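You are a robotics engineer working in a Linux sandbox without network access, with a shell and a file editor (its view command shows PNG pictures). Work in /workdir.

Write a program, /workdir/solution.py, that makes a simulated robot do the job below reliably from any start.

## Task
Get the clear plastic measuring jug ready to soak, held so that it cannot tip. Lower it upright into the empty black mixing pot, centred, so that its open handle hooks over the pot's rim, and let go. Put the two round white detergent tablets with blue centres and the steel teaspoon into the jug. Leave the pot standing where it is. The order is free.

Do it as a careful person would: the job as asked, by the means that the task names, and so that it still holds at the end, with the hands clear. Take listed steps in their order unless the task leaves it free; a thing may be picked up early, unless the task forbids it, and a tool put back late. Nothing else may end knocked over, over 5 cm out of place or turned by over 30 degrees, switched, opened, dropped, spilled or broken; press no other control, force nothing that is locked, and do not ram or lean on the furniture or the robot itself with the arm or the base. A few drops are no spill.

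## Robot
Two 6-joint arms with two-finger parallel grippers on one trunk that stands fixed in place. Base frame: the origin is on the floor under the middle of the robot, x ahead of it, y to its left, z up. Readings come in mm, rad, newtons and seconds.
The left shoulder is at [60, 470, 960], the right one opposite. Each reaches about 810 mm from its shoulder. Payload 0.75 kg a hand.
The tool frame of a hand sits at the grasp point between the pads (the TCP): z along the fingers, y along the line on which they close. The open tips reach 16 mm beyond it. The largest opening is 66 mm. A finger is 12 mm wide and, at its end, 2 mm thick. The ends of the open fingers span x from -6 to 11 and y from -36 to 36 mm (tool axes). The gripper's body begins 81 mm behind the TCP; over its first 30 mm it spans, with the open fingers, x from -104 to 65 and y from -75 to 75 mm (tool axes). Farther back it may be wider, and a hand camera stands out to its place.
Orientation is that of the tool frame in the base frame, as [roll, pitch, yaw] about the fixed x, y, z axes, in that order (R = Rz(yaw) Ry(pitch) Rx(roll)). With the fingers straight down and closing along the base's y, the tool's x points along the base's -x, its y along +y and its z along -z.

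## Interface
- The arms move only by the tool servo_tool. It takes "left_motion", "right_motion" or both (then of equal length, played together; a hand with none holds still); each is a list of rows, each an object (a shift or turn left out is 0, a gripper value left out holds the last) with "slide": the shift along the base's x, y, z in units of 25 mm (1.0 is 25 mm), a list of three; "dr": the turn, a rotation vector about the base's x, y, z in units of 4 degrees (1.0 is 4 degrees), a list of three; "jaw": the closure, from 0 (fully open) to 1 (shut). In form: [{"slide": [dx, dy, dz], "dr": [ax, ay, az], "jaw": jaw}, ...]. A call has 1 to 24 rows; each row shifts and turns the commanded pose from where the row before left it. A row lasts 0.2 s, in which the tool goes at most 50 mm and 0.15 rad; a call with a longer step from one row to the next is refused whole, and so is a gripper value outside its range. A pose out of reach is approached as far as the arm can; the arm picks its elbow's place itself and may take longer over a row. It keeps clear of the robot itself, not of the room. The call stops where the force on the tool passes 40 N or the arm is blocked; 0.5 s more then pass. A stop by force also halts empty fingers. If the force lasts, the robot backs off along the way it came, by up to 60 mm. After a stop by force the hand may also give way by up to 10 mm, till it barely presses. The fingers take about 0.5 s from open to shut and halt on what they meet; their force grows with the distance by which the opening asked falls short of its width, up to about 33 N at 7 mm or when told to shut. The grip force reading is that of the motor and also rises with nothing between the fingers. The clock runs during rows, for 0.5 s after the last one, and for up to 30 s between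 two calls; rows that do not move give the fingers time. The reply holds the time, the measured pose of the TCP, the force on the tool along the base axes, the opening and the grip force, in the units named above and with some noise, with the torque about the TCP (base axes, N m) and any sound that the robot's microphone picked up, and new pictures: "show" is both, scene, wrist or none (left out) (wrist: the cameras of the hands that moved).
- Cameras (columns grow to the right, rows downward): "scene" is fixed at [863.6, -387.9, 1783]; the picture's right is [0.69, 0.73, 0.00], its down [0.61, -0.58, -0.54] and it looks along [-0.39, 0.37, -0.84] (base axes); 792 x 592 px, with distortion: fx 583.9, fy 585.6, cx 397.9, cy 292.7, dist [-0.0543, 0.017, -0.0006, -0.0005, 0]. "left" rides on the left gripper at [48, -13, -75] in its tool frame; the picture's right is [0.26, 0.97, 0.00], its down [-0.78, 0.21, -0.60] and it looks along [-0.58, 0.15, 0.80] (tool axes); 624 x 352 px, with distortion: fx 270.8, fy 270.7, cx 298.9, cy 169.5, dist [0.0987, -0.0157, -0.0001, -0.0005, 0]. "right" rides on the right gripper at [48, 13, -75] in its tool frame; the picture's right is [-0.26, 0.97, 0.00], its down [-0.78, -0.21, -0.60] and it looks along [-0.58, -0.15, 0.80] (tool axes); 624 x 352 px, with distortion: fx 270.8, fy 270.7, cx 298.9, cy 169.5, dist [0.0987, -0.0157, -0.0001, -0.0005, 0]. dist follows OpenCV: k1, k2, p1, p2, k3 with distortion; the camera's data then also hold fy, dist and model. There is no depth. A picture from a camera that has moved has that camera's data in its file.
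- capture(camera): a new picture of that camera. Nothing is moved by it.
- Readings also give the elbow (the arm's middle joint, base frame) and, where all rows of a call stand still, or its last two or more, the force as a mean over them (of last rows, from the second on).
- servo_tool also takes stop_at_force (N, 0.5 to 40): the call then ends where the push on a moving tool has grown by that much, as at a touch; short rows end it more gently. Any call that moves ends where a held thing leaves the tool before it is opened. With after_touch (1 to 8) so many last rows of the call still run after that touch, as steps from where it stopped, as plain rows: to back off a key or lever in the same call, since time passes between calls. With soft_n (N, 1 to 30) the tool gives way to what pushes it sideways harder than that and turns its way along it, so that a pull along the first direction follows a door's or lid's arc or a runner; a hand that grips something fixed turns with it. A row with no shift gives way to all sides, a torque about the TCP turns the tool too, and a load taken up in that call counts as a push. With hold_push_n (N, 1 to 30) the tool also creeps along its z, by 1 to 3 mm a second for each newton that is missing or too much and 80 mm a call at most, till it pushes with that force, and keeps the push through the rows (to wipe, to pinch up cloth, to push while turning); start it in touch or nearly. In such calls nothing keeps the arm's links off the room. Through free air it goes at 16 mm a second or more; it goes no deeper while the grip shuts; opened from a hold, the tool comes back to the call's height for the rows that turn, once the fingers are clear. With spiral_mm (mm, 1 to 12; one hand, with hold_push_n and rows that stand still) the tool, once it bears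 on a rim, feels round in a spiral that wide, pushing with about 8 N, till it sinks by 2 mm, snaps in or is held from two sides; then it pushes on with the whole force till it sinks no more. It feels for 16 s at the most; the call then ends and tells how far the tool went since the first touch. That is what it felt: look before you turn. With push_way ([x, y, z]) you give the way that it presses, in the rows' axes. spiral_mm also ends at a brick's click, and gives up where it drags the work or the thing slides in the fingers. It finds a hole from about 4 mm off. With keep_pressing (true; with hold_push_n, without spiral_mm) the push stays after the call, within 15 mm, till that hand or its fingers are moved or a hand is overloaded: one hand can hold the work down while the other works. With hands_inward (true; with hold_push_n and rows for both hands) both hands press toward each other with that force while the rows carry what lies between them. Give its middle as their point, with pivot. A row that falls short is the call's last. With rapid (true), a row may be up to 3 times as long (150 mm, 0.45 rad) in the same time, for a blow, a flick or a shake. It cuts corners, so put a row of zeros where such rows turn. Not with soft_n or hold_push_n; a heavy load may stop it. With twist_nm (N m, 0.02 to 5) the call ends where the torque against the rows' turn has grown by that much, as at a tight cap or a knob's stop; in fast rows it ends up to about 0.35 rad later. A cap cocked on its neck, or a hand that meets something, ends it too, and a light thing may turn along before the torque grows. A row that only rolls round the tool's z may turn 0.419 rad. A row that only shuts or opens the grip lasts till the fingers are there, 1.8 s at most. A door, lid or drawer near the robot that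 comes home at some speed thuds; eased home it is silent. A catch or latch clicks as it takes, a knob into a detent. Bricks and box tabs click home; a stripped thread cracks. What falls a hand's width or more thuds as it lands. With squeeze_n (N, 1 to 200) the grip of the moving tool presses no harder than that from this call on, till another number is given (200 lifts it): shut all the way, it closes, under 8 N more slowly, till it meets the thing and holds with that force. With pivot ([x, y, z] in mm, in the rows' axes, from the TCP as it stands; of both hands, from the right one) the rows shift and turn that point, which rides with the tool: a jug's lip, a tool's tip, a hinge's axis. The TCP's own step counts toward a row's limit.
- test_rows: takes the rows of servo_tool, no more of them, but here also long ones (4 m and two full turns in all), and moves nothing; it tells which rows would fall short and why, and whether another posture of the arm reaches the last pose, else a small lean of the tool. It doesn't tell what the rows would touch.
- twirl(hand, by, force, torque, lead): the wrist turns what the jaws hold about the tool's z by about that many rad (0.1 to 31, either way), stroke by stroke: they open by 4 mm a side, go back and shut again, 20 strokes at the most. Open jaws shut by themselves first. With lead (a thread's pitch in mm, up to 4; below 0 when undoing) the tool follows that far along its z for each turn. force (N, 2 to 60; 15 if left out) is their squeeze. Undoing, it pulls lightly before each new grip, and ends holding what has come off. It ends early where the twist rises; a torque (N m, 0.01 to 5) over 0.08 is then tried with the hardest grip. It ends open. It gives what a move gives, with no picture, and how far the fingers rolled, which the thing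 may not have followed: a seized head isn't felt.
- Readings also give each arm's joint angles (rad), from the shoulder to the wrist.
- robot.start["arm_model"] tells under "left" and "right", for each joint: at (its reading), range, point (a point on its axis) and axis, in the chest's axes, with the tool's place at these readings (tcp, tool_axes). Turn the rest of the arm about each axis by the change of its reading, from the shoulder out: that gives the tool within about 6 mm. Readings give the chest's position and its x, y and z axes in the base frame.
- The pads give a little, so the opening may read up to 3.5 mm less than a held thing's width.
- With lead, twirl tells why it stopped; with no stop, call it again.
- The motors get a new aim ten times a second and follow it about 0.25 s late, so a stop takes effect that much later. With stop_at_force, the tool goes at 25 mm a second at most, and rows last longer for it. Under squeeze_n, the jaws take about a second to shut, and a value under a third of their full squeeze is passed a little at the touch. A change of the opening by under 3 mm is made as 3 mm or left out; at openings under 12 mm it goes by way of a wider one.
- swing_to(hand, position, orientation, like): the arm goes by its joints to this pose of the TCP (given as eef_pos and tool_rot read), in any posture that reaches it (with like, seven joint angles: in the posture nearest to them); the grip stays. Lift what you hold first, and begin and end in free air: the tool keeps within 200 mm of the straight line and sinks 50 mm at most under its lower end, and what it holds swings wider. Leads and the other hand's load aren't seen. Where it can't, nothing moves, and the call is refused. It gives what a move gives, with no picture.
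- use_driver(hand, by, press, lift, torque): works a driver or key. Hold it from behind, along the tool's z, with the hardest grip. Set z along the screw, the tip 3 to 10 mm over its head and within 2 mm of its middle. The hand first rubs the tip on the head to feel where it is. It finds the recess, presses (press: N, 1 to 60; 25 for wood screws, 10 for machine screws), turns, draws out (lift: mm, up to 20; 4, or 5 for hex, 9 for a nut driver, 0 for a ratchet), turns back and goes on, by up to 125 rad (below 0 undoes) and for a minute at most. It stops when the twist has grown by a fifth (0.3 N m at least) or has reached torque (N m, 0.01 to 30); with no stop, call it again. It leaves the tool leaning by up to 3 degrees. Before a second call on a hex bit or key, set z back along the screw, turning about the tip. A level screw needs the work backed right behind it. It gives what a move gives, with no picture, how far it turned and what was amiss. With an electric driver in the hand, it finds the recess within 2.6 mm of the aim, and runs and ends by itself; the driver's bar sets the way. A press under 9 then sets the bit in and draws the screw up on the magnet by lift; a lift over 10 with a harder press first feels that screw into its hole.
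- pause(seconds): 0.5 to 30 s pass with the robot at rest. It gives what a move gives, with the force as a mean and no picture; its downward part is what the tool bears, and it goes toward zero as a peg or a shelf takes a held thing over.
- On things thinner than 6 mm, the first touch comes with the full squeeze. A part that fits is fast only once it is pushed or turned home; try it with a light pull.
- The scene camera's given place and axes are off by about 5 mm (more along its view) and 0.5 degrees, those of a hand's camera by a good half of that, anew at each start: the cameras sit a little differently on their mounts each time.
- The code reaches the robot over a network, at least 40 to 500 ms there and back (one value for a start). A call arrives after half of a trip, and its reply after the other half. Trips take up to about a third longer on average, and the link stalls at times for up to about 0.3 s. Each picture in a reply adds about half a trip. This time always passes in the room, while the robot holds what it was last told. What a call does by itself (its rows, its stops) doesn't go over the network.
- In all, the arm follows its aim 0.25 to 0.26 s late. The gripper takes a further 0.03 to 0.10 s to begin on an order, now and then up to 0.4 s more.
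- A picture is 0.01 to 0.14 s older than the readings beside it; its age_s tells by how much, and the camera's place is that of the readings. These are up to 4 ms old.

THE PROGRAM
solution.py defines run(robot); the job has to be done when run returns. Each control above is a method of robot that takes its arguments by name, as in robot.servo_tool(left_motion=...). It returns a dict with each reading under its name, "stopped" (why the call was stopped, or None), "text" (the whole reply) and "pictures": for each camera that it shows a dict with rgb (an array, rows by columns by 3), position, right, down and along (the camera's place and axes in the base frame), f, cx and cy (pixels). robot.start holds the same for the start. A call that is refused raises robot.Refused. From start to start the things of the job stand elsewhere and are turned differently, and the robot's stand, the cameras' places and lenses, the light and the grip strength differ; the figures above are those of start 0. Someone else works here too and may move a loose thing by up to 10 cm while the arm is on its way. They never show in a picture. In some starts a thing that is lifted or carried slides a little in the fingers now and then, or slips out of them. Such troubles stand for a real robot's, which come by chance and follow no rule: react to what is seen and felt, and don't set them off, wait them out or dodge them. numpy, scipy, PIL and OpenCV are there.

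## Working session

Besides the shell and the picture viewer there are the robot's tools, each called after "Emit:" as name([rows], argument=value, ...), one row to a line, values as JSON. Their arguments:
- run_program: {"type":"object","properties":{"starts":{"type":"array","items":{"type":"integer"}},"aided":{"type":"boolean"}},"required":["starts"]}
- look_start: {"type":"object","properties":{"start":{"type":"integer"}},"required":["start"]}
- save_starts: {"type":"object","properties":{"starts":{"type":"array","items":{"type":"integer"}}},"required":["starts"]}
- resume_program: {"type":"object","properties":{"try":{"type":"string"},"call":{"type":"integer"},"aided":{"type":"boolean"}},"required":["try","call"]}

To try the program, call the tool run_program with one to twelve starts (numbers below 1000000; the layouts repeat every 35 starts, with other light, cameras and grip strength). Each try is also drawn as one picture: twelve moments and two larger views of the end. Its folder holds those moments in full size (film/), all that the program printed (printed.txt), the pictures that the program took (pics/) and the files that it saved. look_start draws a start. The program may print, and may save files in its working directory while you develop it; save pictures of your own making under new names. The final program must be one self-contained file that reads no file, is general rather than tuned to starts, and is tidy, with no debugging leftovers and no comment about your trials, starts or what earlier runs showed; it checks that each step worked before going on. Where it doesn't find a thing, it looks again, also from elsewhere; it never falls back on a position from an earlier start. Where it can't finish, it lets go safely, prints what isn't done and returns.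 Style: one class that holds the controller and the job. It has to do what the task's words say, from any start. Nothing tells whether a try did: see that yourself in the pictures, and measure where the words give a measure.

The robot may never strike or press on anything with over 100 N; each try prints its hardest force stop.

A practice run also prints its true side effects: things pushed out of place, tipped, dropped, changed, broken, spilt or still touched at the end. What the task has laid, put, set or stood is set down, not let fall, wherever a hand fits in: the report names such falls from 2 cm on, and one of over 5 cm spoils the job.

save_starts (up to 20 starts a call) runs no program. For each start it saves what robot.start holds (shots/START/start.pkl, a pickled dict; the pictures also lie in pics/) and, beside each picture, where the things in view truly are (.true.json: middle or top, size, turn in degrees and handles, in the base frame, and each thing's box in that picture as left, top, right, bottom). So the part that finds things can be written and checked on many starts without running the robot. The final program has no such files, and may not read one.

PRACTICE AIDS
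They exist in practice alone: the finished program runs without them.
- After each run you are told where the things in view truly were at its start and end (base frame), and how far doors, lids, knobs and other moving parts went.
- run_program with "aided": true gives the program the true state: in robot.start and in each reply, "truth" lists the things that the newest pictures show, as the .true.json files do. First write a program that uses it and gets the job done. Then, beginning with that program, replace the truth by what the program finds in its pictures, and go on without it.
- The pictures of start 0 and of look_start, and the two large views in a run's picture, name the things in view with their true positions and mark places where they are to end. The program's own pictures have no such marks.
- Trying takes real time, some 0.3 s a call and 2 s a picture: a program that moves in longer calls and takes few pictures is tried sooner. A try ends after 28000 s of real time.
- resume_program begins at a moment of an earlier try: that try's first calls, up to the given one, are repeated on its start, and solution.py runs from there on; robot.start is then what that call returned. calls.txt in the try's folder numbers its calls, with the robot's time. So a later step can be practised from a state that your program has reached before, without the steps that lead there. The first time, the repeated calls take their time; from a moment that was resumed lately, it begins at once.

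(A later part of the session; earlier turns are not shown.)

View /workdir/dev/m1.png

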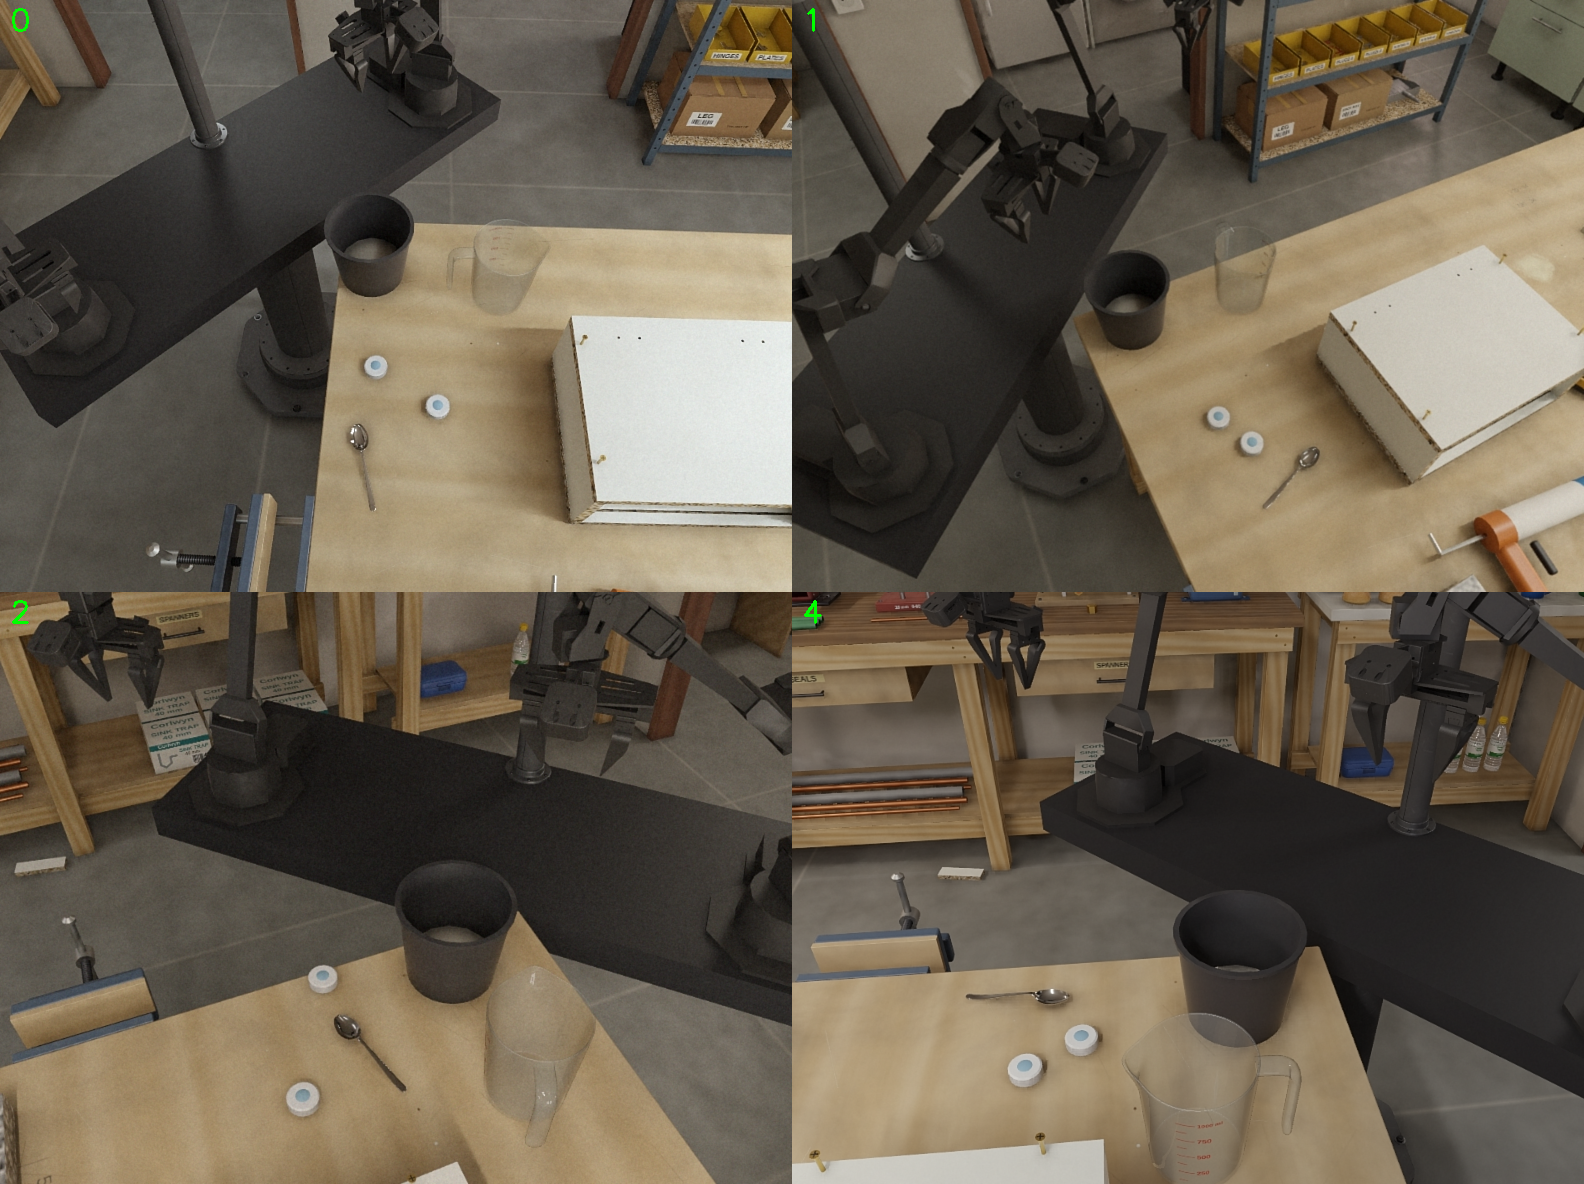

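View /workdir/dev/m2.png

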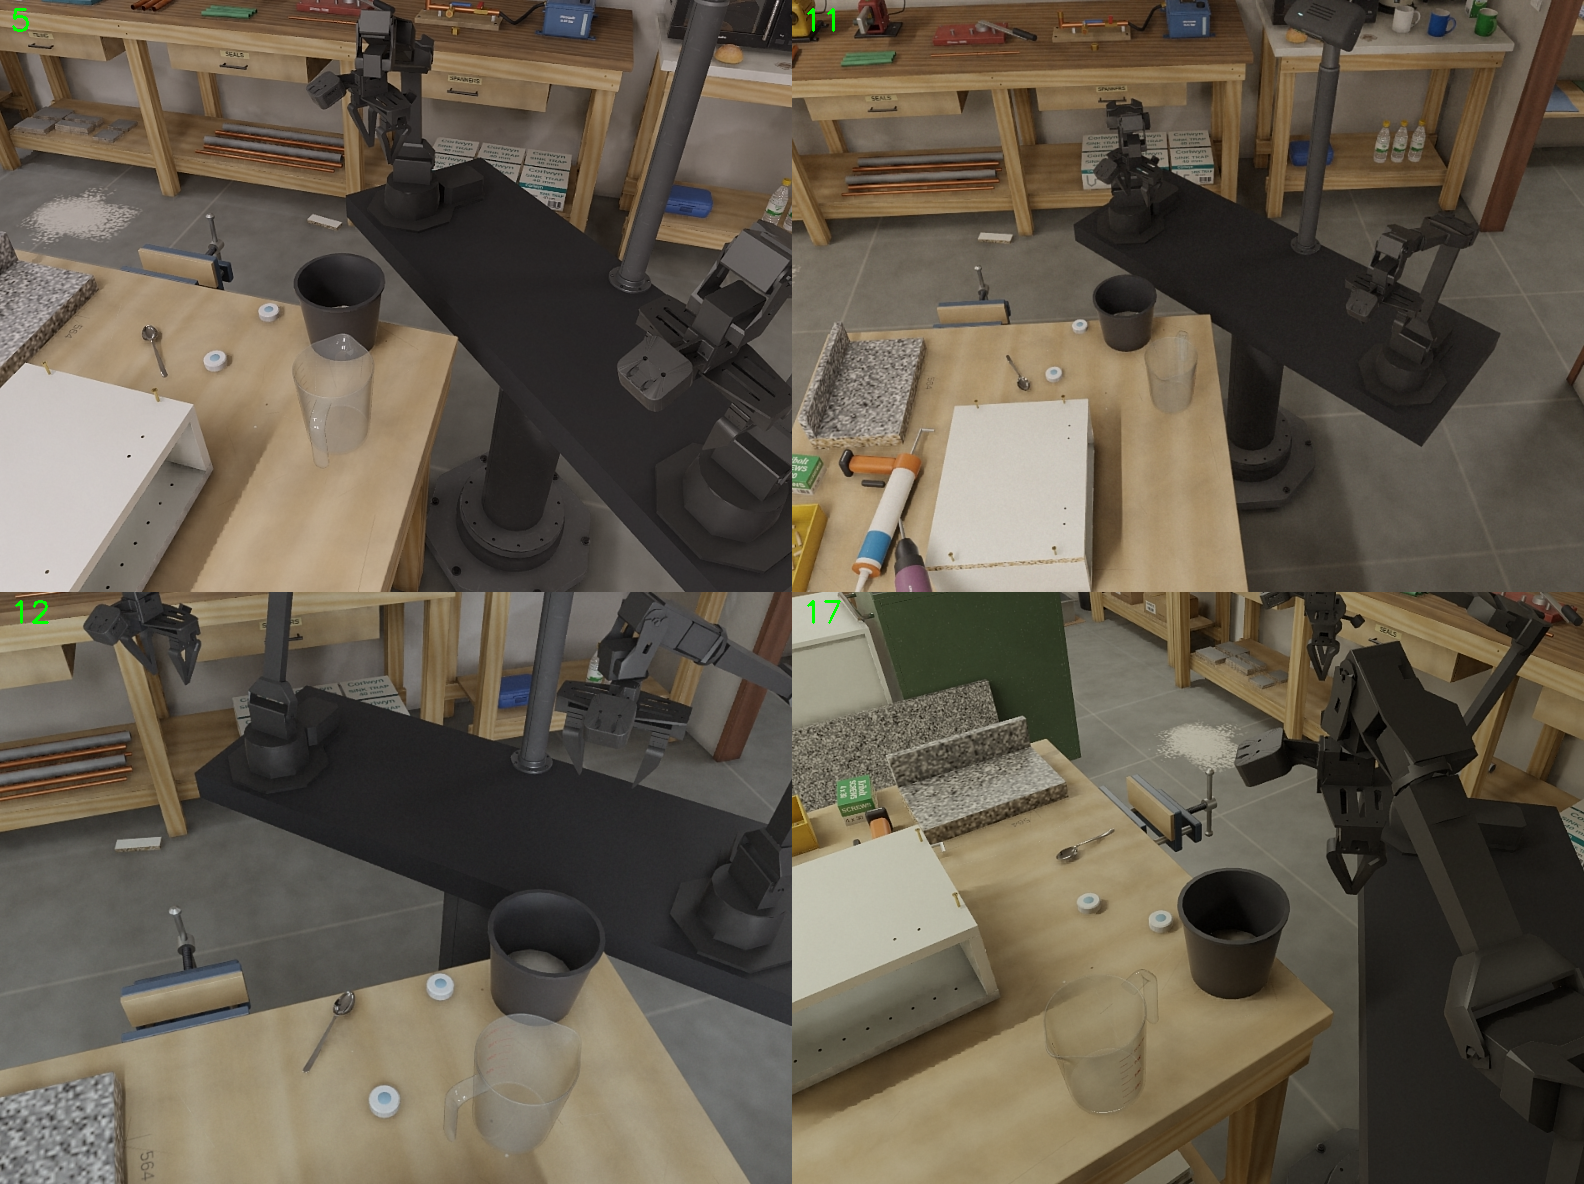

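```bash
cd /workdir; cat > dev/crop.py <<'E'
import pickle, sys, json, numpy as np, cv2
name=sys.argv[2]; S=int(sys.argv[3]); ncol=int(sys.argv[4])
ids=[int(a) for a in sys.argv[5:]]
ims=[]
for i in ids:
    s=pickle.load(open(f'shots/{i}/start.pkl','rb'))
    t=json.load(open(f'shots/{i}/pics/000_scene.true.json'))
    im=s['pictures']['scene']['rgb'][:,:,::-1].copy()
    th=[x for x in t['things'] if name in x['name']][0]
    l,tp,r,b=th['box']; cx,cy=(l+r)/2,(tp+b)/2; h=max(r-l,b-tp)/2*1.15
    k=S/(2*h)
    M=np.array([[k,0,S/2-k*cx],[0,k,S/2-k*cy]])
    c=cv2.warpAffine(im,M,(S,S),flags=cv2.INTER_CUBIC)
    cv2.putText(c,str(i),(5,20),0,0.7,(0,255,0),2)
    ims.append(c)
while len(ims)%ncol: ims.append(ims[0]*0)
cv2.imwrite(sys.argv[1],np.vstack([np.hstack(ims[k:k+ncol]) for k in range(0,len(ims),ncol)]))
E
python3 dev/crop.py dev/m1.png jug 500 3 4 12 39 14 19 27;  python3 dev/crop.py dev/m2.png spoon 330 4 4 12 39 14 19 27 2 10
```

```text
(no output)
```

View /workdir/dev/m1.png

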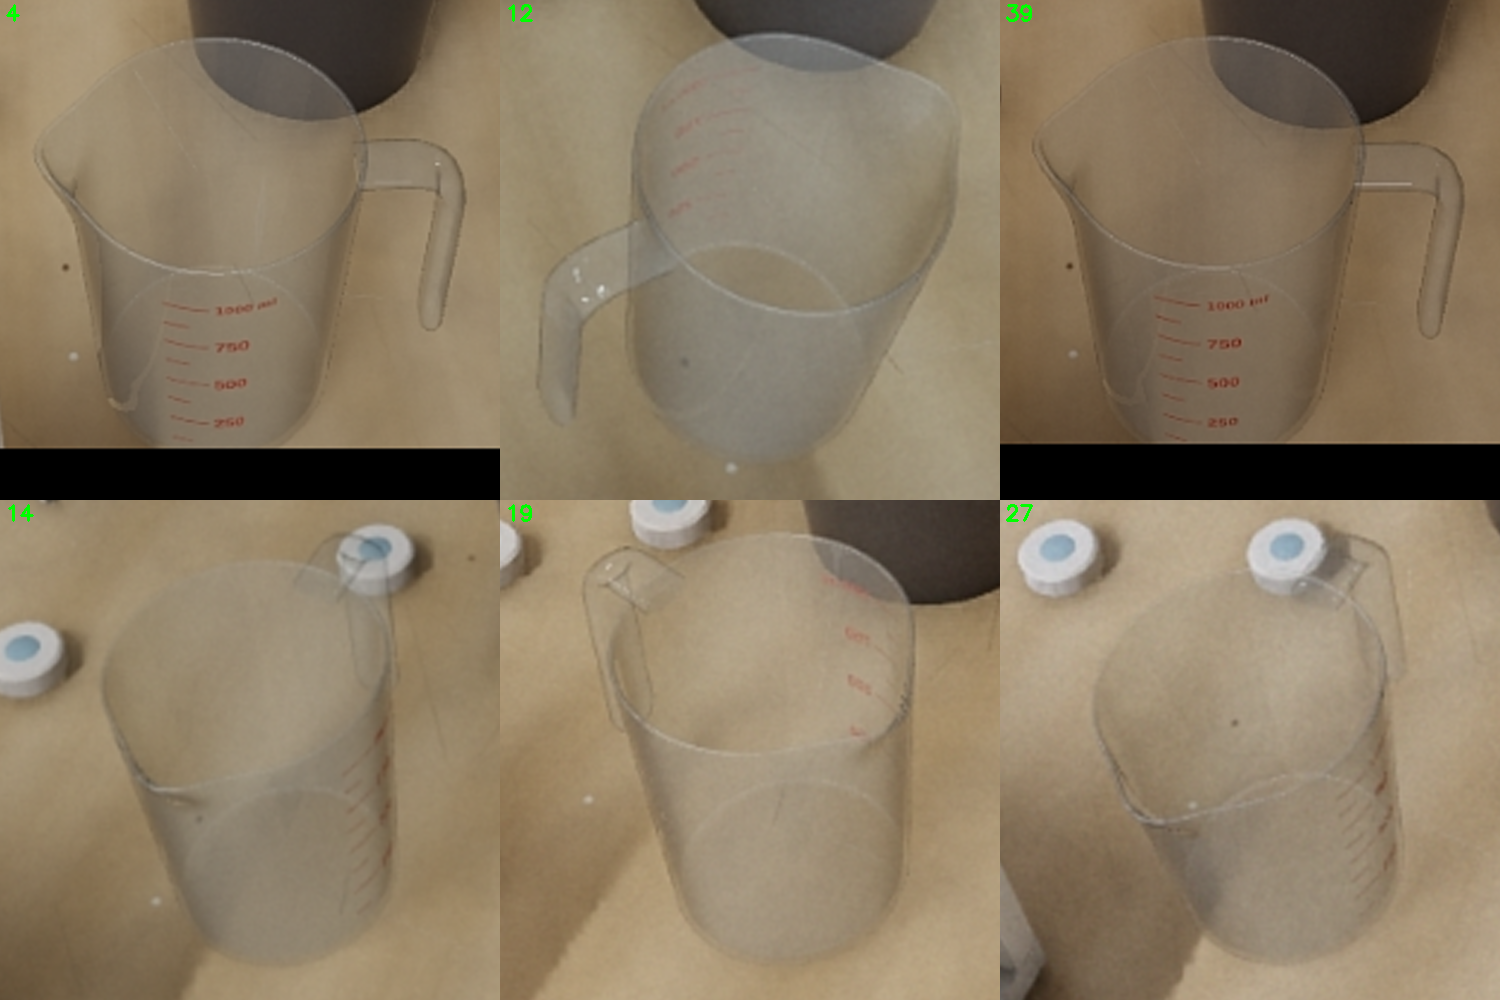

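View /workdir/dev/m2.png

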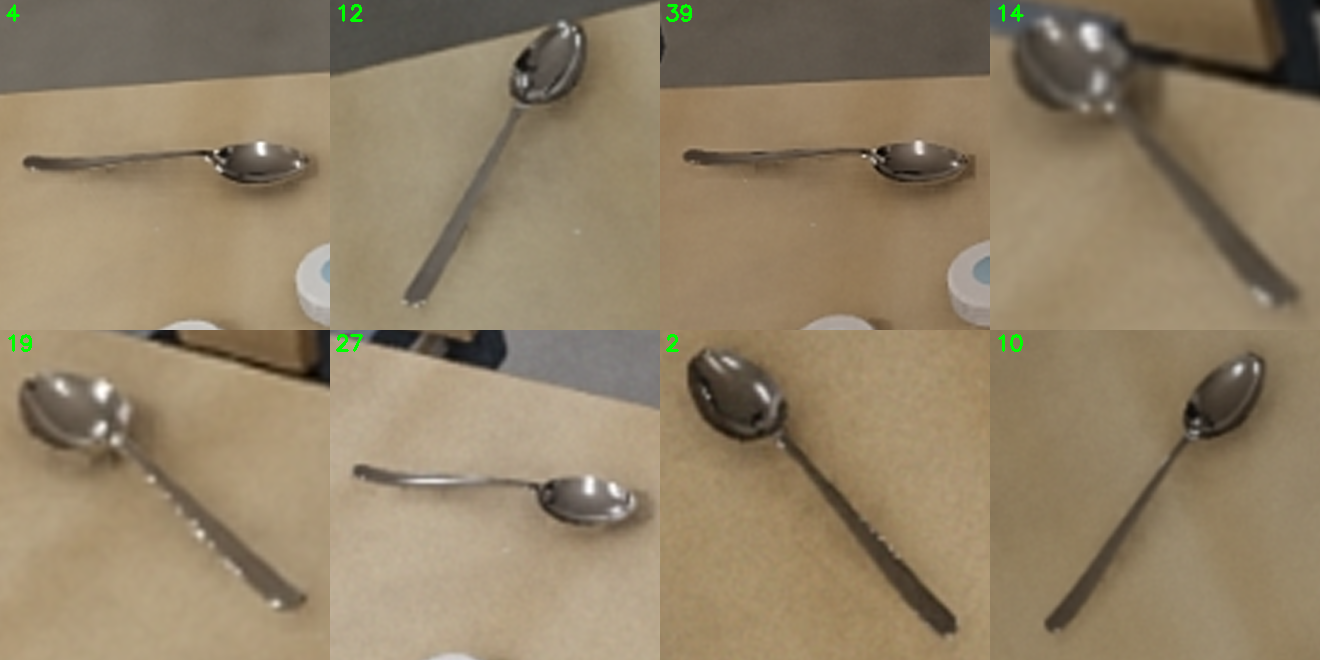

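```bash
cd /workdir
cat > dev/lib.py <<'E'
import numpy as np, cv2, pickle, json
from scipy.spatial.transform import Rotation as Rot
def rv(v): return Rot.from_rotvec(np.asarray(v,float)).as_matrix()
def logR(R): return Rot.from_matrix(R).as_rotvec()
def rpy(a): return Rot.from_euler('xyz',a).as_matrix()
def torpy(R): return Rot.from_matrix(R).as_euler('xyz')
def Rz(a): return rv([0,0,a])
def Ry(a): return rv([0,a,0])
def Rx(a): return rv([a,0,0])
DOWN=np.diag([-1.,1,-1])
def hand(az,tilt,roll=0):
    "fingers point to azimuth az, tilt from straight down; roll about tool z"
    return Rz(az)@Ry(-tilt)@DOWN@Rz(roll)
class Cam:
    def __init__(s,p):
        s.p=np.array(p['position'],float)
        R=np.array([p['right'],p['down'],p['along']],float).T
        u,_,vt=np.linalg.svd(R); s.R=u@vt
        s.K=np.array([[p['f'],0,p['cx']],[0,p.get('fy',p['f']),p['cy']],[0,0,1.]])
        s.d=np.array(p.get('dist',[0]*5),float); s.rgb=p.get('rgb')
    def proj(s,P):
        q=(np.asarray(P,float)-s.p)@s.R
        x=q[...,0]/q[...,2]; y=q[...,1]/q[...,2]; r=x*x+y*y
        k1,k2,p1,p2,k3=s.d; g=1+r*(k1+r*(k2+r*k3))
        return np.stack([s.K[0,0]*(x*g+2*p1*x*y+p2*(r+2*x*x))+s.K[0,2], s.K[1,1]*(y*g+p1*(r+2*y*y)+2*p2*x*y)+s.K[1,2]],-1)
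    def ray(s,uv):
        n=cv2.undistortPoints(np.asarray(uv,float).reshape(-1,1,2),s.K,s.d).reshape(-1,2)
        return np.c_[n,np.ones(len(n))]@s.R.T
    def onz(s,uv,z):
        d=s.ray(uv); return s.p+d*((z-s.p[2])/d[:,2])[:,None]
class Bot:
    def __init__(s,robot):
        s.r=robot; s.s=robot.start; s.log=[]
        s.cmd={h:s.pose(h) for h in('left','right')}
    def pose(s,h): return np.array(s.s[h+'_eef_pos'],float),rpy(s.s[h+'_tool_rot'])
    def rows(s,h,p,R,step=30,turn=.12,jaw=None):
        p0,R0=s.cmd[h]; d=np.array(p,float)-p0; w=logR(R@R0.T)
        n=max(1,int(np.ceil(max(np.linalg.norm(d)/step,np.linalg.norm(w)/turn))))
        row={'slide':list(d/n/25),'dr':list(np.degrees(w)/n/4)}
        if jaw is not None: row['jaw']=jaw
        return [dict(row) for _ in range(n)]
    def go(s,h,p,R,step=30,turn=.12,jaw=None,**kw):
        rows=s.rows(h,p,R,step,turn,jaw)
        for k in range(0,len(rows),24):
            s.s=s.r.servo_tool(**{h+'_motion':rows[k:k+24]},**kw)
            if s.s['stopped']: print('STOP',s.s['stopped']); s.cmd[h]=s.pose(h); return False
        s.cmd[h]=(np.array(p,float),R); s.rep(h); return True
    def rep(s,h,tag=''):
        p,R=s.pose(h); c,Rc=s.cmd[h]
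        print(f"{tag} t={s.s['t']:.1f} {h} cmd",c.round(1),'err',(p-c).round(1),np.degrees(logR(R@Rc.T)).round(1),'F',s.s[h+'_force'],'w',s.s[h+'_width'],'q',s.s[h+'_joint angles'])
    def jaw(s,h,j,n=1,**kw):
        s.s=s.r.servo_tool(**{h+'_motion':[{'jaw':j}]*n},**kw); print('jaw',j,s.s[h+'_width'],s.s[h+'_grasp_force'],s.s['stopped'])
    def cap(s,c,tag=''):
        r=s.r.capture(camera=c); s.log.append((tag,c,r)); return r
    def save(s,name): pickle.dump(s.log,open(name,'wb'))
E
cat > solution.py <<'E'
import sys, os
sys.path.insert(0,'/workdir/dev')
from lib import *
def run(robot):
    print(os.getcwd())
    b=Bot(robot); D=np.radians
    print(robot.start.keys())
    b.s=robot.servo_tool(right_motion=[{}]*3); b.rep('right','zero')
    print(b.s['text'])
    b.s=robot.servo_tool(right_motion=[{}]*3); b.rep('right','zero')
    b.go('right',[480,-250,1080],hand(D(28),D(10)))
    for i in range(3):
        b.s=robot.servo_tool(right_motion=[{}]*3); b.rep('right','zero')
    r=b.cap('right','a'); print(r.keys()); print(r['text']); b.cap('scene','a')
    b.go('right',[500,-200,1000],hand(D(32),D(10))); b.cap('right','b'); b.cap('scene','b')
    b.go('right',[560,-150,980],hand(D(32),D(35))); b.cap('right','c'); b.cap('scene','c')
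    b.go('right',[600,-120,930],hand(D(32),D(40))); b.cap('right','d'); b.cap('scene','d')
    b.go('right',[450,-200,1150],hand(D(32),D(20)))
    b.go('right',[400,-150,1130],hand(D(0),D(0))); b.cap('right','e'); b.cap('scene','e')
    b.go('left',[300,200,1200],hand(D(-50),D(30)))
    b.go('left',[370,60,1200],hand(D(-80),D(50))); b.cap('left','f'); b.cap('scene','f')
    b.jaw('right',1); b.cap('left','g'); b.cap('right','g')
    b.jaw('right',0.42); b.cap('left','h'); b.cap('right','h')
    b.go('right',[400,-150,1130],hand(D(80),D(0))); b.cap('left','i'); b.cap('scene','i')
    b.save('log.pkl')
E
```

```text
(no output)
```

Emit:
run_program(starts=[0], aided=true)

```text
start 0: the program ran to its end; ended at 42 s after 34 calls; force stops 0; side effects: none; picture: runs/003_start0/film.png
truly, at the start (base frame, mm): measuring jug middle [549.0, 142.0, 932.0], turned -129.0 degrees; mixing pot middle [358.0, 16.0, 927.0], turned 127.0 degrees; detergent tablet middle [643.0, -92.0, 868.0], turned 45.0 degrees; detergent tablet middle [519.0, -119.0, 868.0], turned -168.0 degrees; teaspoon middle [635.0, -246.0, 867.0], turned 149.0 degrees
truly, at the end (base frame, mm): measuring jug middle [549.0, 142.0, 932.0], turned -129.0 degrees; mixing pot middle [358.0, 16.0, 927.0], turned 127.0 degrees; detergent tablet middle [643.0, -92.0, 868.0], turned 45.0 degrees; detergent tablet middle [519.0, -119.0, 868.0], turned -168.0 degrees; teaspoon middle [635.0, -246.0, 867.0], turned 149.0 degrees; front right carcass screw middle [756.0, 91.0, 1023.0], slid to 0.0 (shut -1.0, open 23.0)
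truly, parts that move: vice jaw slides from -2 (shut) to 55 (open) mm: -2 at the start, -2 to -2 on the way, -2 at the end; vice handle turns from 0 (shut) to 4900 (open) degrees: 0 at the start, 0 to 0 on the way, 0 at the end; front right carcass screw slides from -1 (shut) to 23 (open) mm: 0 at the start, 0 to 0 on the way, 0 at the end; back right carcass screw slides from -1 (shut) to 23 (open) mm: 0 at the start, 0 to 0 on the way, 0 at the end; sealant gun rod slides from -1 (shut) to 70 (open) mm: -0 at the start, -0 to -0 on the way, -0 at the end
orce: [0.46, -1.02, 0.91]
right_wrist_torque: [-0.02, 0.05, 0.03]
right_width: 65.9
right_grasp_force: 0.0
right_joint angles: [0.0, -0.335, 0.0, 1.583, -0.002, 1.901, -0.002]
right_elbow: [18.0, -470.0, 1263.0]
right joints allow a turn about the tool's z of: [2.967, -2.967]
chest position: [0.1, 0.1, 960.0]
chest axes: [[1.0, 0.0, 0.0], [0.0, 1.0, 0.0], [0.0, 0.0, 1.0]]
zero t=2.8 right cmd [ 300.6 -470.4 1158.2] err [0.  0.2 0. ] [0. 0. 0.] F [0.4, -1.8, 0.3] w 65.9 q [0.002, -0.335, 0.0, 1.583, -0.002, 1.901, -0.002]
 t=5.8 right cmd [ 480. -250. 1080.] err [-1.7 -4.9 -7.1] [-0.4  0.6 -0.4] F [-13.3, -8.3, -6.3] w 65.9 q [0.475, 0.281, 0.0, 1.161, 0.002, 1.538, -0.007]
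zero t=7.4 right cmd [ 480. -250. 1080.] err [-0.8 -4.3 -6.9] [-0.1  0.3 -0.2] F [-6.2, -3.7, -1.1] w 65.9 q [0.475, 0.281, 0.0, 1.161, 0.002, 1.532, -0.012]
zero t=8.9 right cmd [ 480. -250. 1080.] err [-0.7 -4.1 -6.9] [-0.1  0.3 -0.2] F [-4.8, -3.0, -1.8] w 65.9 q [0.475, 0.283, 0.0, 1.161, 0.002, 1.531, -0.012]
zero t=10.4 right cmd [ 480. -250. 1080.] err [-0.6 -4.  -6.9] [-0.1  0.3 -0.2] F [-4.3, -2.4, -1.4] w 65.9 q [0.475, 0.283, 0.0, 1.161, 0.002, 1.531, -0.012]
dict_keys(['stopped', 'text', 'taken', 'truth', 'pictures'])
taken
 t=13.2 right cmd [ 500. -200. 1000.] err [-0.4 -3.3  2.6] [ 0.3 -0.3 -0.3] F [4.1, 1.0, 7.5] w 65.9 q [0.545, 0.428, 0.0, 1.175, 0.002, 1.36, -0.01]
 t=16.1 right cmd [ 560. -150.  980.] err [-2.8 -3.3  0.4] [-0.   0.1 -0.1] F [3.7, 1.5, 6.6] w 65.9 q [0.569, 0.44, 0.0, 1.339, -0.01, 0.754, 0.017]
 t=18.7 right cmd [ 600. -120.  930.] err [-5.1 -3.2 -7.7] [-0.7  1.  -0.3] F [-17.5, -11.9, -0.2] w 65.9 q [0.581, 0.634, 0.0, 1.234, -0.035, 0.597, 0.049]
 t=22.7 right cmd [ 450. -200. 1150.] err [  3.    4.3 -21.5] [-1.3  1.5 -0.2] F [-1.9, -2.3, -8.7] w 65.9 q [0.62, 0.239, 0.0, 1.058, -0.024, 1.532, 0.061]
 t=24.8 right cmd [ 400. -150. 1130.] err [-0.2 -1.  -2.4] [-0.7 -0.2 -0.1] F [-19.0, -19.0, -18.6] w 65.9 q [0.759, 0.515, 0.0, 0.586, -0.012, 2.046, 0.754]
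 t=28.5 left cmd [ 300.  200. 1200.] err [ 0.6 -2.9 -1.9] [ 0.5  1.2 -0.1] F [9.4, -11.5, 12.0] w 65.9 q [0.831, -0.237, 0.0, 1.443, 0.031, 1.435, -0.038]
 t=30.6 left cmd [ 370.   60. 1200.] err [-1.7  4.4 -2.7] [ 0.5  1.5 -0.6] F [-13.4, 11.5, -11.2] w 65.9 q [0.73, 0.115, 0.0, 1.197, 0.559, 1.164, -0.71]
jaw 1 0.0 26.1 None
jaw 0.42 38.1 0.0 None
 t=40.5 right cmd [ 400. -150. 1130.] err [ 0.7  2.7 -7.8] [-0.4  0.8 -0.3] F [8.7, 7.7, 6.9] w 38.1 q [0.756, 0.531, 0.0, 0.579, 0.005, 2.046, -0.634]
```

```bash
cd /workdir; ls -R runs/003_start0 | head -70; head -30 runs/003_start0/printed.txt; cat runs/003_start0/calls.txt | head -10; ls
```

```text
runs/003_start0:
calls.txt
film
film.png
log.pkl
pics
printed.txt
solution.py

runs/003_start0/film:
00_0s.png
01_6s.png
02_11s.png
03_14s.png
04_17s.png
05_20s.png
06_26s.png
07_31s.png
08_32s.png
09_37s.png
10_41s.png
11_42s.png

runs/003_start0/pics:
000_left.json
000_left.png
000_right.json
000_right.png
000_scene.json
000_scene.png
008_right.json
008_right.png
009_scene.json
009_scene.png
011_right.json
011_right.png
012_scene.json
012_scene.png
014_right.json
014_right.png
015_scene.json
015_scene.png
017_right.json
017_right.png
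018_scene.json
018_scene.png
022_right.json
022_right.png
023_scene.json
023_scene.png
026_left.json
026_left.png
028_scene.json
028_scene.png
030_left.json
030_left.png
031_right.json
031_right.png
033_left.json
033_left.png
034_right.json
034_right.png
037_left.json
037_left.png
038_scene.json
038_scene.png
/workdir/runs/003_start0
dict_keys(['stopped', 'text', 't', 'left_eef_pos', 'left_tool_rot', 'left_force', 'left_wrist_torque', 'left_width', 'left_grasp_force', 'left_joint angles', 'left_elbow', 'right_eef_pos', 'right_tool_rot', 'right_force', 'right_wrist_torque', 'right_width', 'right_grasp_force', 'right_joint angles', 'right_elbow', 'chest position', 'chest axes', 'truth', 'pictures', 'arm_model'])
zero t=1.3 right cmd [ 300.6 -470.4 1158.2] err [0.  0.2 0. ] [0. 0. 0.] F [1.0, -0.5, 0.5] w 65.9 q [0.0, -0.335, 0.0, 1.583, -0.002, 1.901, -0.002]
t: 1.3
left_eef_pos: [256.3, 136.7, 1191.6]
left_tool_rot: [3.131, -0.007, -3.141]
left_force: [-0.7, -1.0, 0.1]
left_mean force: [-0.55, -0.8, 0.25]
left_wrist_torque: [0.01, -0.08, 0.05]
left_width: 65.9
left_grasp_force: 0.0
left_joint angles: [1.038, 0.253, 0.0, 0.77, 0.002, 2.129, 1.037]
left_elbow: [128.0, 355.0, 1235.0]
right_eef_pos: [300.6, -470.2, 1158.2]
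right_tool_rot: [-3.14, -0.007, -3.14]
right_force: [1.0, -0.5, 0.5]
right_mean force: [0.46, -1.02, 0.91]
right_wrist_torque: [-0.02, 0.05, 0.03]
right_width: 65.9
right_grasp_force: 0.0
right_joint angles: [0.0, -0.335, 0.0, 1.583, -0.002, 1.901, -0.002]
right_elbow: [18.0, -470.0, 1263.0]
right joints allow a turn about the tool's z of: [2.967, -2.967]
chest position: [0.1, 0.1, 960.0]
chest axes: [[1.0, 0.0, 0.0], [0.0, 1.0, 0.0], [0.0, 0.0, 1.0]]
zero t=2.8 right cmd [ 300.6 -470.4 1158.2] err [0.  0.2 0. ] [0. 0. 0.] F [0.4, -1.8, 0.3] w 65.9 q [0.002, -0.335, 0.0, 1.583, -0.002, 1.901, -0.002]
 t=5.8 right cmd [ 480. -250. 1080.] err [-1.7 -4.9 -7.1] [-0.4  0.6 -0.4] F [-13.3, -8.3, -6.3] w 65.9 q [0.475, 0.281, 0.0, 1.161, 0.002, 1.538, -0.007]
zero t=7.4 right cmd [ 480. -250. 1080.] err [-0.8 -4.3 -6.9] [-0.1  0.3 -0.2] F [-6.2, -3.7, -1.1] w 65.9 q [0.475, 0.281, 0.0, 1.161, 0.002, 1.532, -0.012]
zero t=8.9 right cmd [ 480. -250. 1080.] err [-0.7 -4.1 -6.9] [-0.1  0.3 -0.2] F [-4.8, -3.0, -1.8] w 65.9 q [0.475, 0.283, 0.0, 1.161, 0.002, 1.531, -0.012]
zero t=10.4 right cmd [ 480. -250. 1080.] err [-0.6 -4.  -6.9] [-0.1  0.3 -0.2] F [-4.3, -2.4, -1.4] w 65.9 q [0.475, 0.283, 0.0, 1.161, 0.002, 1.531, -0.012]
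1 1.3 s servo_tool
2 2.8 s servo_tool
3 5.8 s servo_tool
4 7.4 s servo_tool
5 8.9 s servo_tool
6 10.4 s servo_tool
7 10.8 s capture
8 11.3 s capture
9 13.2 s servo_tool
10 13.6 s capture
dev
pics
runs
shots
solution.py
start0
```

View /workdir/runs/003_start0/film.png

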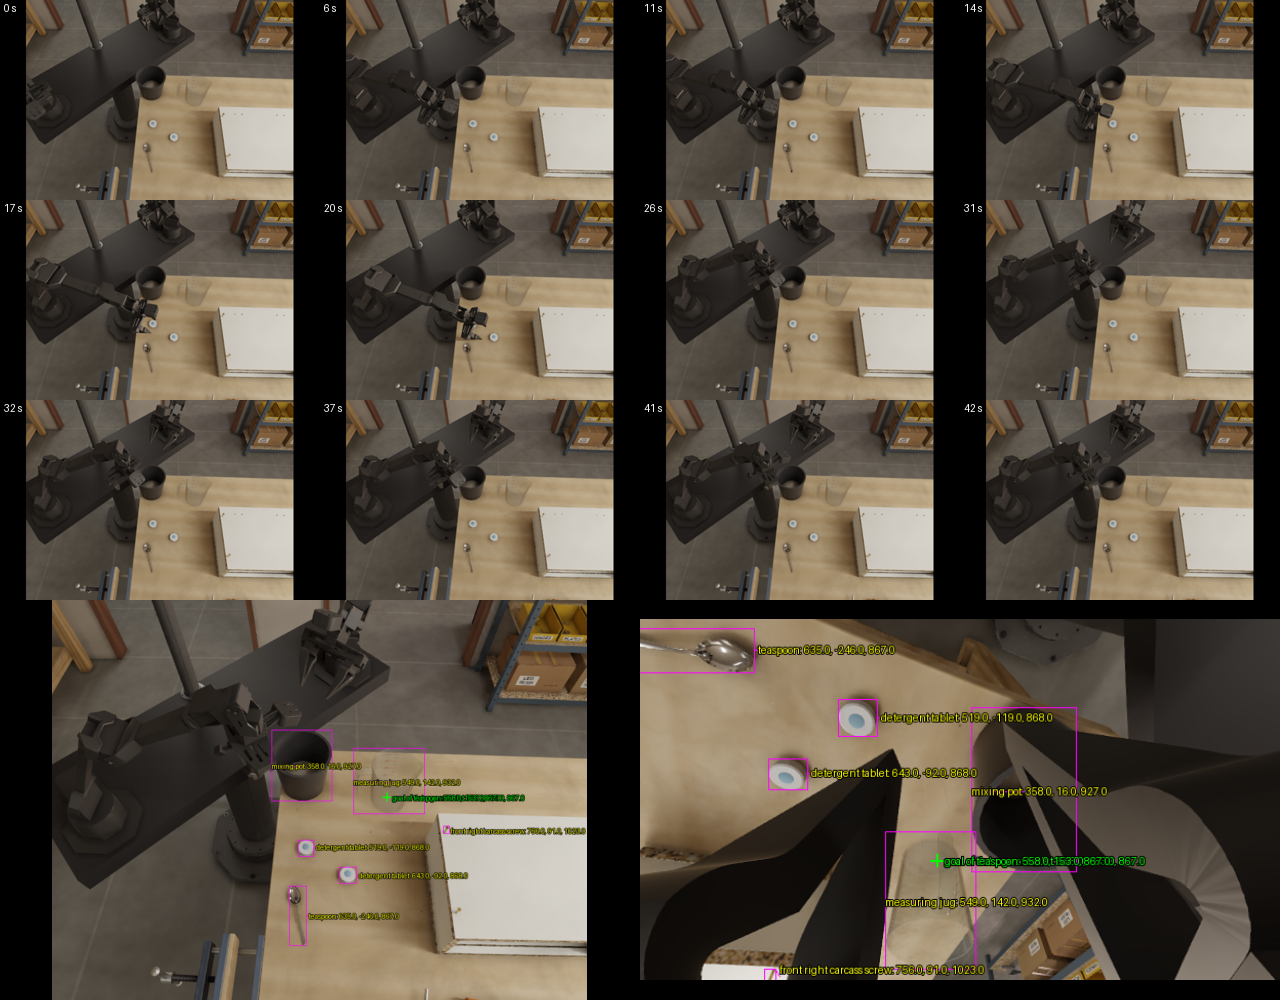

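```bash
cd /workdir; cat > dev/tile.py <<'E'
import sys, numpy as np, cv2, os
out=sys.argv[1]; ncol=int(sys.argv[2]); k=float(sys.argv[3]); ims=[]
for f in sys.argv[4:]:
    im=cv2.imread(f); im=cv2.resize(im,None,fx=k,fy=k,interpolation=cv2.INTER_CUBIC if k>1 else cv2.INTER_AREA)
    if os.environ.get('G'): im=(255*(im/255.)**float(os.environ['G'])).astype(np.uint8)
    cv2.putText(im,os.path.basename(f)[:-4],(5,15),0,0.5,(0,255,0),1); ims.append(im)
H=max(i.shape[0] for i in ims); W=max(i.shape[1] for i in ims)
ims=[cv2.copyMakeBorder(i,0,H-i.shape[0],0,W-i.shape[1],0) for i in ims]
while len(ims)%ncol: ims.append(ims[0]*0)
cv2.imwrite(out,np.vstack([np.hstack(ims[k:k+ncol]) for k in range(0,len(ims),ncol)]))
E
P=runs/003_start0/pics; G=0.7 python3 dev/tile.py dev/m1.png 2 1.1 $P/0{08,11,14,17,31}_right.png $P/0{26,33,37}_left.png
```

```text
(no output)
```

View /workdir/dev/m1.png

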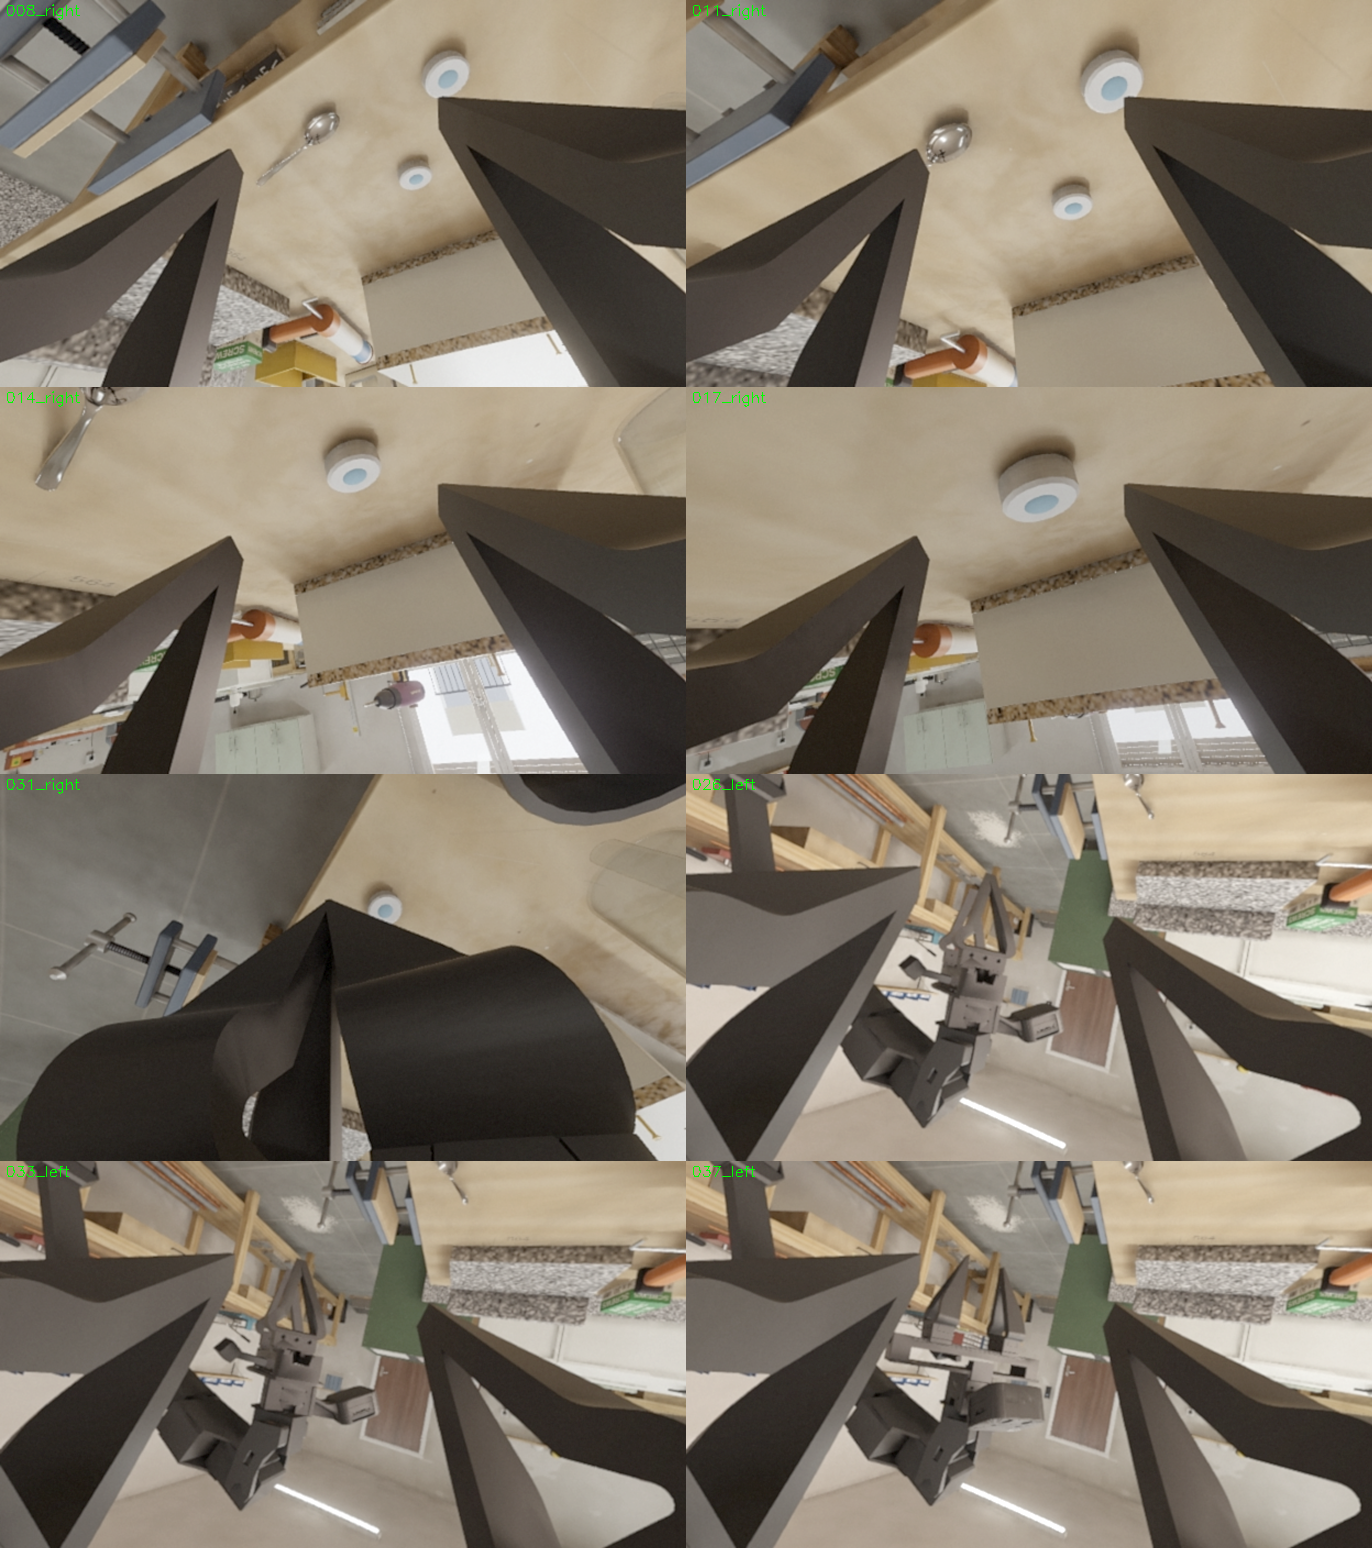

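```bash
cd /workdir; cat > dev/pnp0.py <<'E'
import sys; sys.path.insert(0,'dev')
from lib import *
from scipy.optimize import least_squares
log=pickle.load(open(sys.argv[1],'rb'))
print(log[0][2]['truth'], log[0][2]['taken'])
a=np.linspace(0,2*np.pi,40)
for tag,c,r in log:
    cam=Cam(r['pictures'][c])
    T=r['truth']
    print(tag,c,cam.p,type(T))
    for th in (T if isinstance(T,list) else T['things']):
        if 'tablet' in th['name']:
            print('   ',th.get('box'),cam.proj(th['centre']).round(1),{k:v for k,v in th.items() if k not in('name','size','yaw','tilt','foot_top_z','box')})
E
python3 dev/pnp0.py runs/003_start0/log.pkl | head -40
```

```text
[{'name': 'measuring jug', 'centre': [549.0, 142.0, 932.0], 'size': [173.0, 120.0, 145.0], 'yaw': -129.0, 'tilt': 0, 'foot_top_z': [860.0, 1005.0], 'handles': [[498.0, 80.0, 940.0]]}, {'name': 'mixing pot', 'centre': [358.0, 16.0, 927.0], 'size': [144.0, 140.0, 135.0], 'yaw': 127.0, 'tilt': 0, 'foot_top_z': [860.0, 995.0]}, {'name': 'detergent tablet', 'centre': [643.0, -92.0, 868.0], 'size': [39.0, 39.0, 16.0], 'yaw': 45.0, 'tilt': 0, 'foot_top_z': [860.0, 876.0]}, {'name': 'detergent tablet', 'centre': [519.0, -119.0, 868.0], 'size': [39.0, 39.0, 16.0], 'yaw': -168.0, 'tilt': 0, 'foot_top_z': [860.0, 876.0]}, {'name': 'teaspoon', 'centre': [635.0, -246.0, 867.0], 'size': [140.0, 29.0, 14.0], 'yaw': 149.0, 'tilt': 0, 'foot_top_z': [860.0, 874.0], 'handles': [[652.0, -256.0, 867.0]]}, {'name': 'vice jaw', 'centre': [618.0, -457.0, 813.0], 'moves': 'slides', 'axis': [0.71, 0.71, 0.0], 'now': -2.0, 'shut_open': [-2.0, 55.0]}, {'name': 'vice handle', 'centre': [533.0, -542.0, 777.0], 'handles': [[514.0, -561.0, 825.0]], 'moves': 'turns', 'axis': [0.71, 0.71, 0.0], 'pivot': [537.0, -537.0, 777.0], 'now': 0.0, 'shut_open':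 [0.0, 4900.0]}, {'name': 'front right carcass screw', 'centre': [756.0, 91.0, 1023.0], 'moves': 'slides', 'axis': [0.0, 0.0, -1.0], 'now': 0.0, 'shut_open': [-1.0, 23.0]}] 
a right [ 419.9 -270.3 1138.1] <class 'list'>
    None [379.5 156.3] {'centre': [643.0, -92.0, 868.0]}
    None [409.4  65.7] {'centre': [519.0, -119.0, 868.0]}
a scene [ 863.6 -387.9 1783. ] <class 'list'>
    None [436.1 407.8] {'centre': [643.0, -92.0, 868.0]}
    None [373.9 368.5] {'centre': [519.0, -119.0, 868.0]}
b right [ 441.2 -223.6 1065.5] <class 'list'>
    None [349.8 181.2] {'centre': [643.0, -92.0, 868.0]}
    None [386.8  74.2] {'centre': [519.0, -119.0, 868.0]}
b scene [ 863.6 -387.9 1783. ] <class 'list'>
    None [436.1 407.8] {'centre': [643.0, -92.0, 868.0]}
    None [373.9 368.5] {'centre': [519.0, -119.0, 868.0]}
c right [ 480.4 -185.6 1012.1] <class 'list'>
    None [313.5  73.1] {'centre': [643.0, -92.0, 868.0]}
    None [ 379.7 -180.1] {'centre': [519.0, -119.0, 868.0]}
c scene [ 863.6 -387.9 1783. ] <class 'list'>
    None [436.1 407.8] {'centre': [643.0, -92.0, 868.0]}
    None [373.9 368.5] {'centre': [519.0, -119.0, 868.0]}
d right [ 516.4 -155.6  949.9] <class 'list'>
    None [304.4  95.4] {'centre': [643.0, -92.0, 868.0]}
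    None [ 461.3 -467.7] {'centre': [519.0, -119.0, 868.0]}
d scene [ 863.6 -387.9 1783. ] <class 'list'>
    None [436.1 407.8] {'centre': [643.0, -92.0, 868.0]}
    None [373.9 368.5] {'centre': [519.0, -119.0, 868.0]}
e right [ 350.7 -136.5 1201.6] <class 'list'>
    None [376.8 180.1] {'centre': [643.0, -92.0, 868.0]}
    None [347.4 113.7] {'centre': [519.0, -119.0, 868.0]}
e scene [ 863.6 -387.9 1783. ] <class 'list'>
    None [436.1 407.8] {'centre': [643.0, -92.0, 868.0]}
    None [373.9 368.5] {'centre': [519.0, -119.0, 868.0]}
f left [ 342.7  148.7 1210.5] <class 'list'>
    None [530.9 -51.2] {'centre': [643.0, -92.0, 868.0]}
    None [430.  -81.5] {'centre': [519.0, -119.0, 868.0]}
f scene [ 863.6 -387.9 1783. ] <class 'list'>
    None [436.1 407.8] {'centre': [643.0, -92.0, 868.0]}
    None [373.9 368.5] {'centre': [519.0, -119.0, 868.0]}
g left [ 342.9  148.7 1211.1] <class 'list'>
    None [530.9 -52.9] {'centre': [643.0, -92.0, 868.0]}
    None [429.9 -83.3] {'centre': [519.0, -119.0, 868.0]}
```

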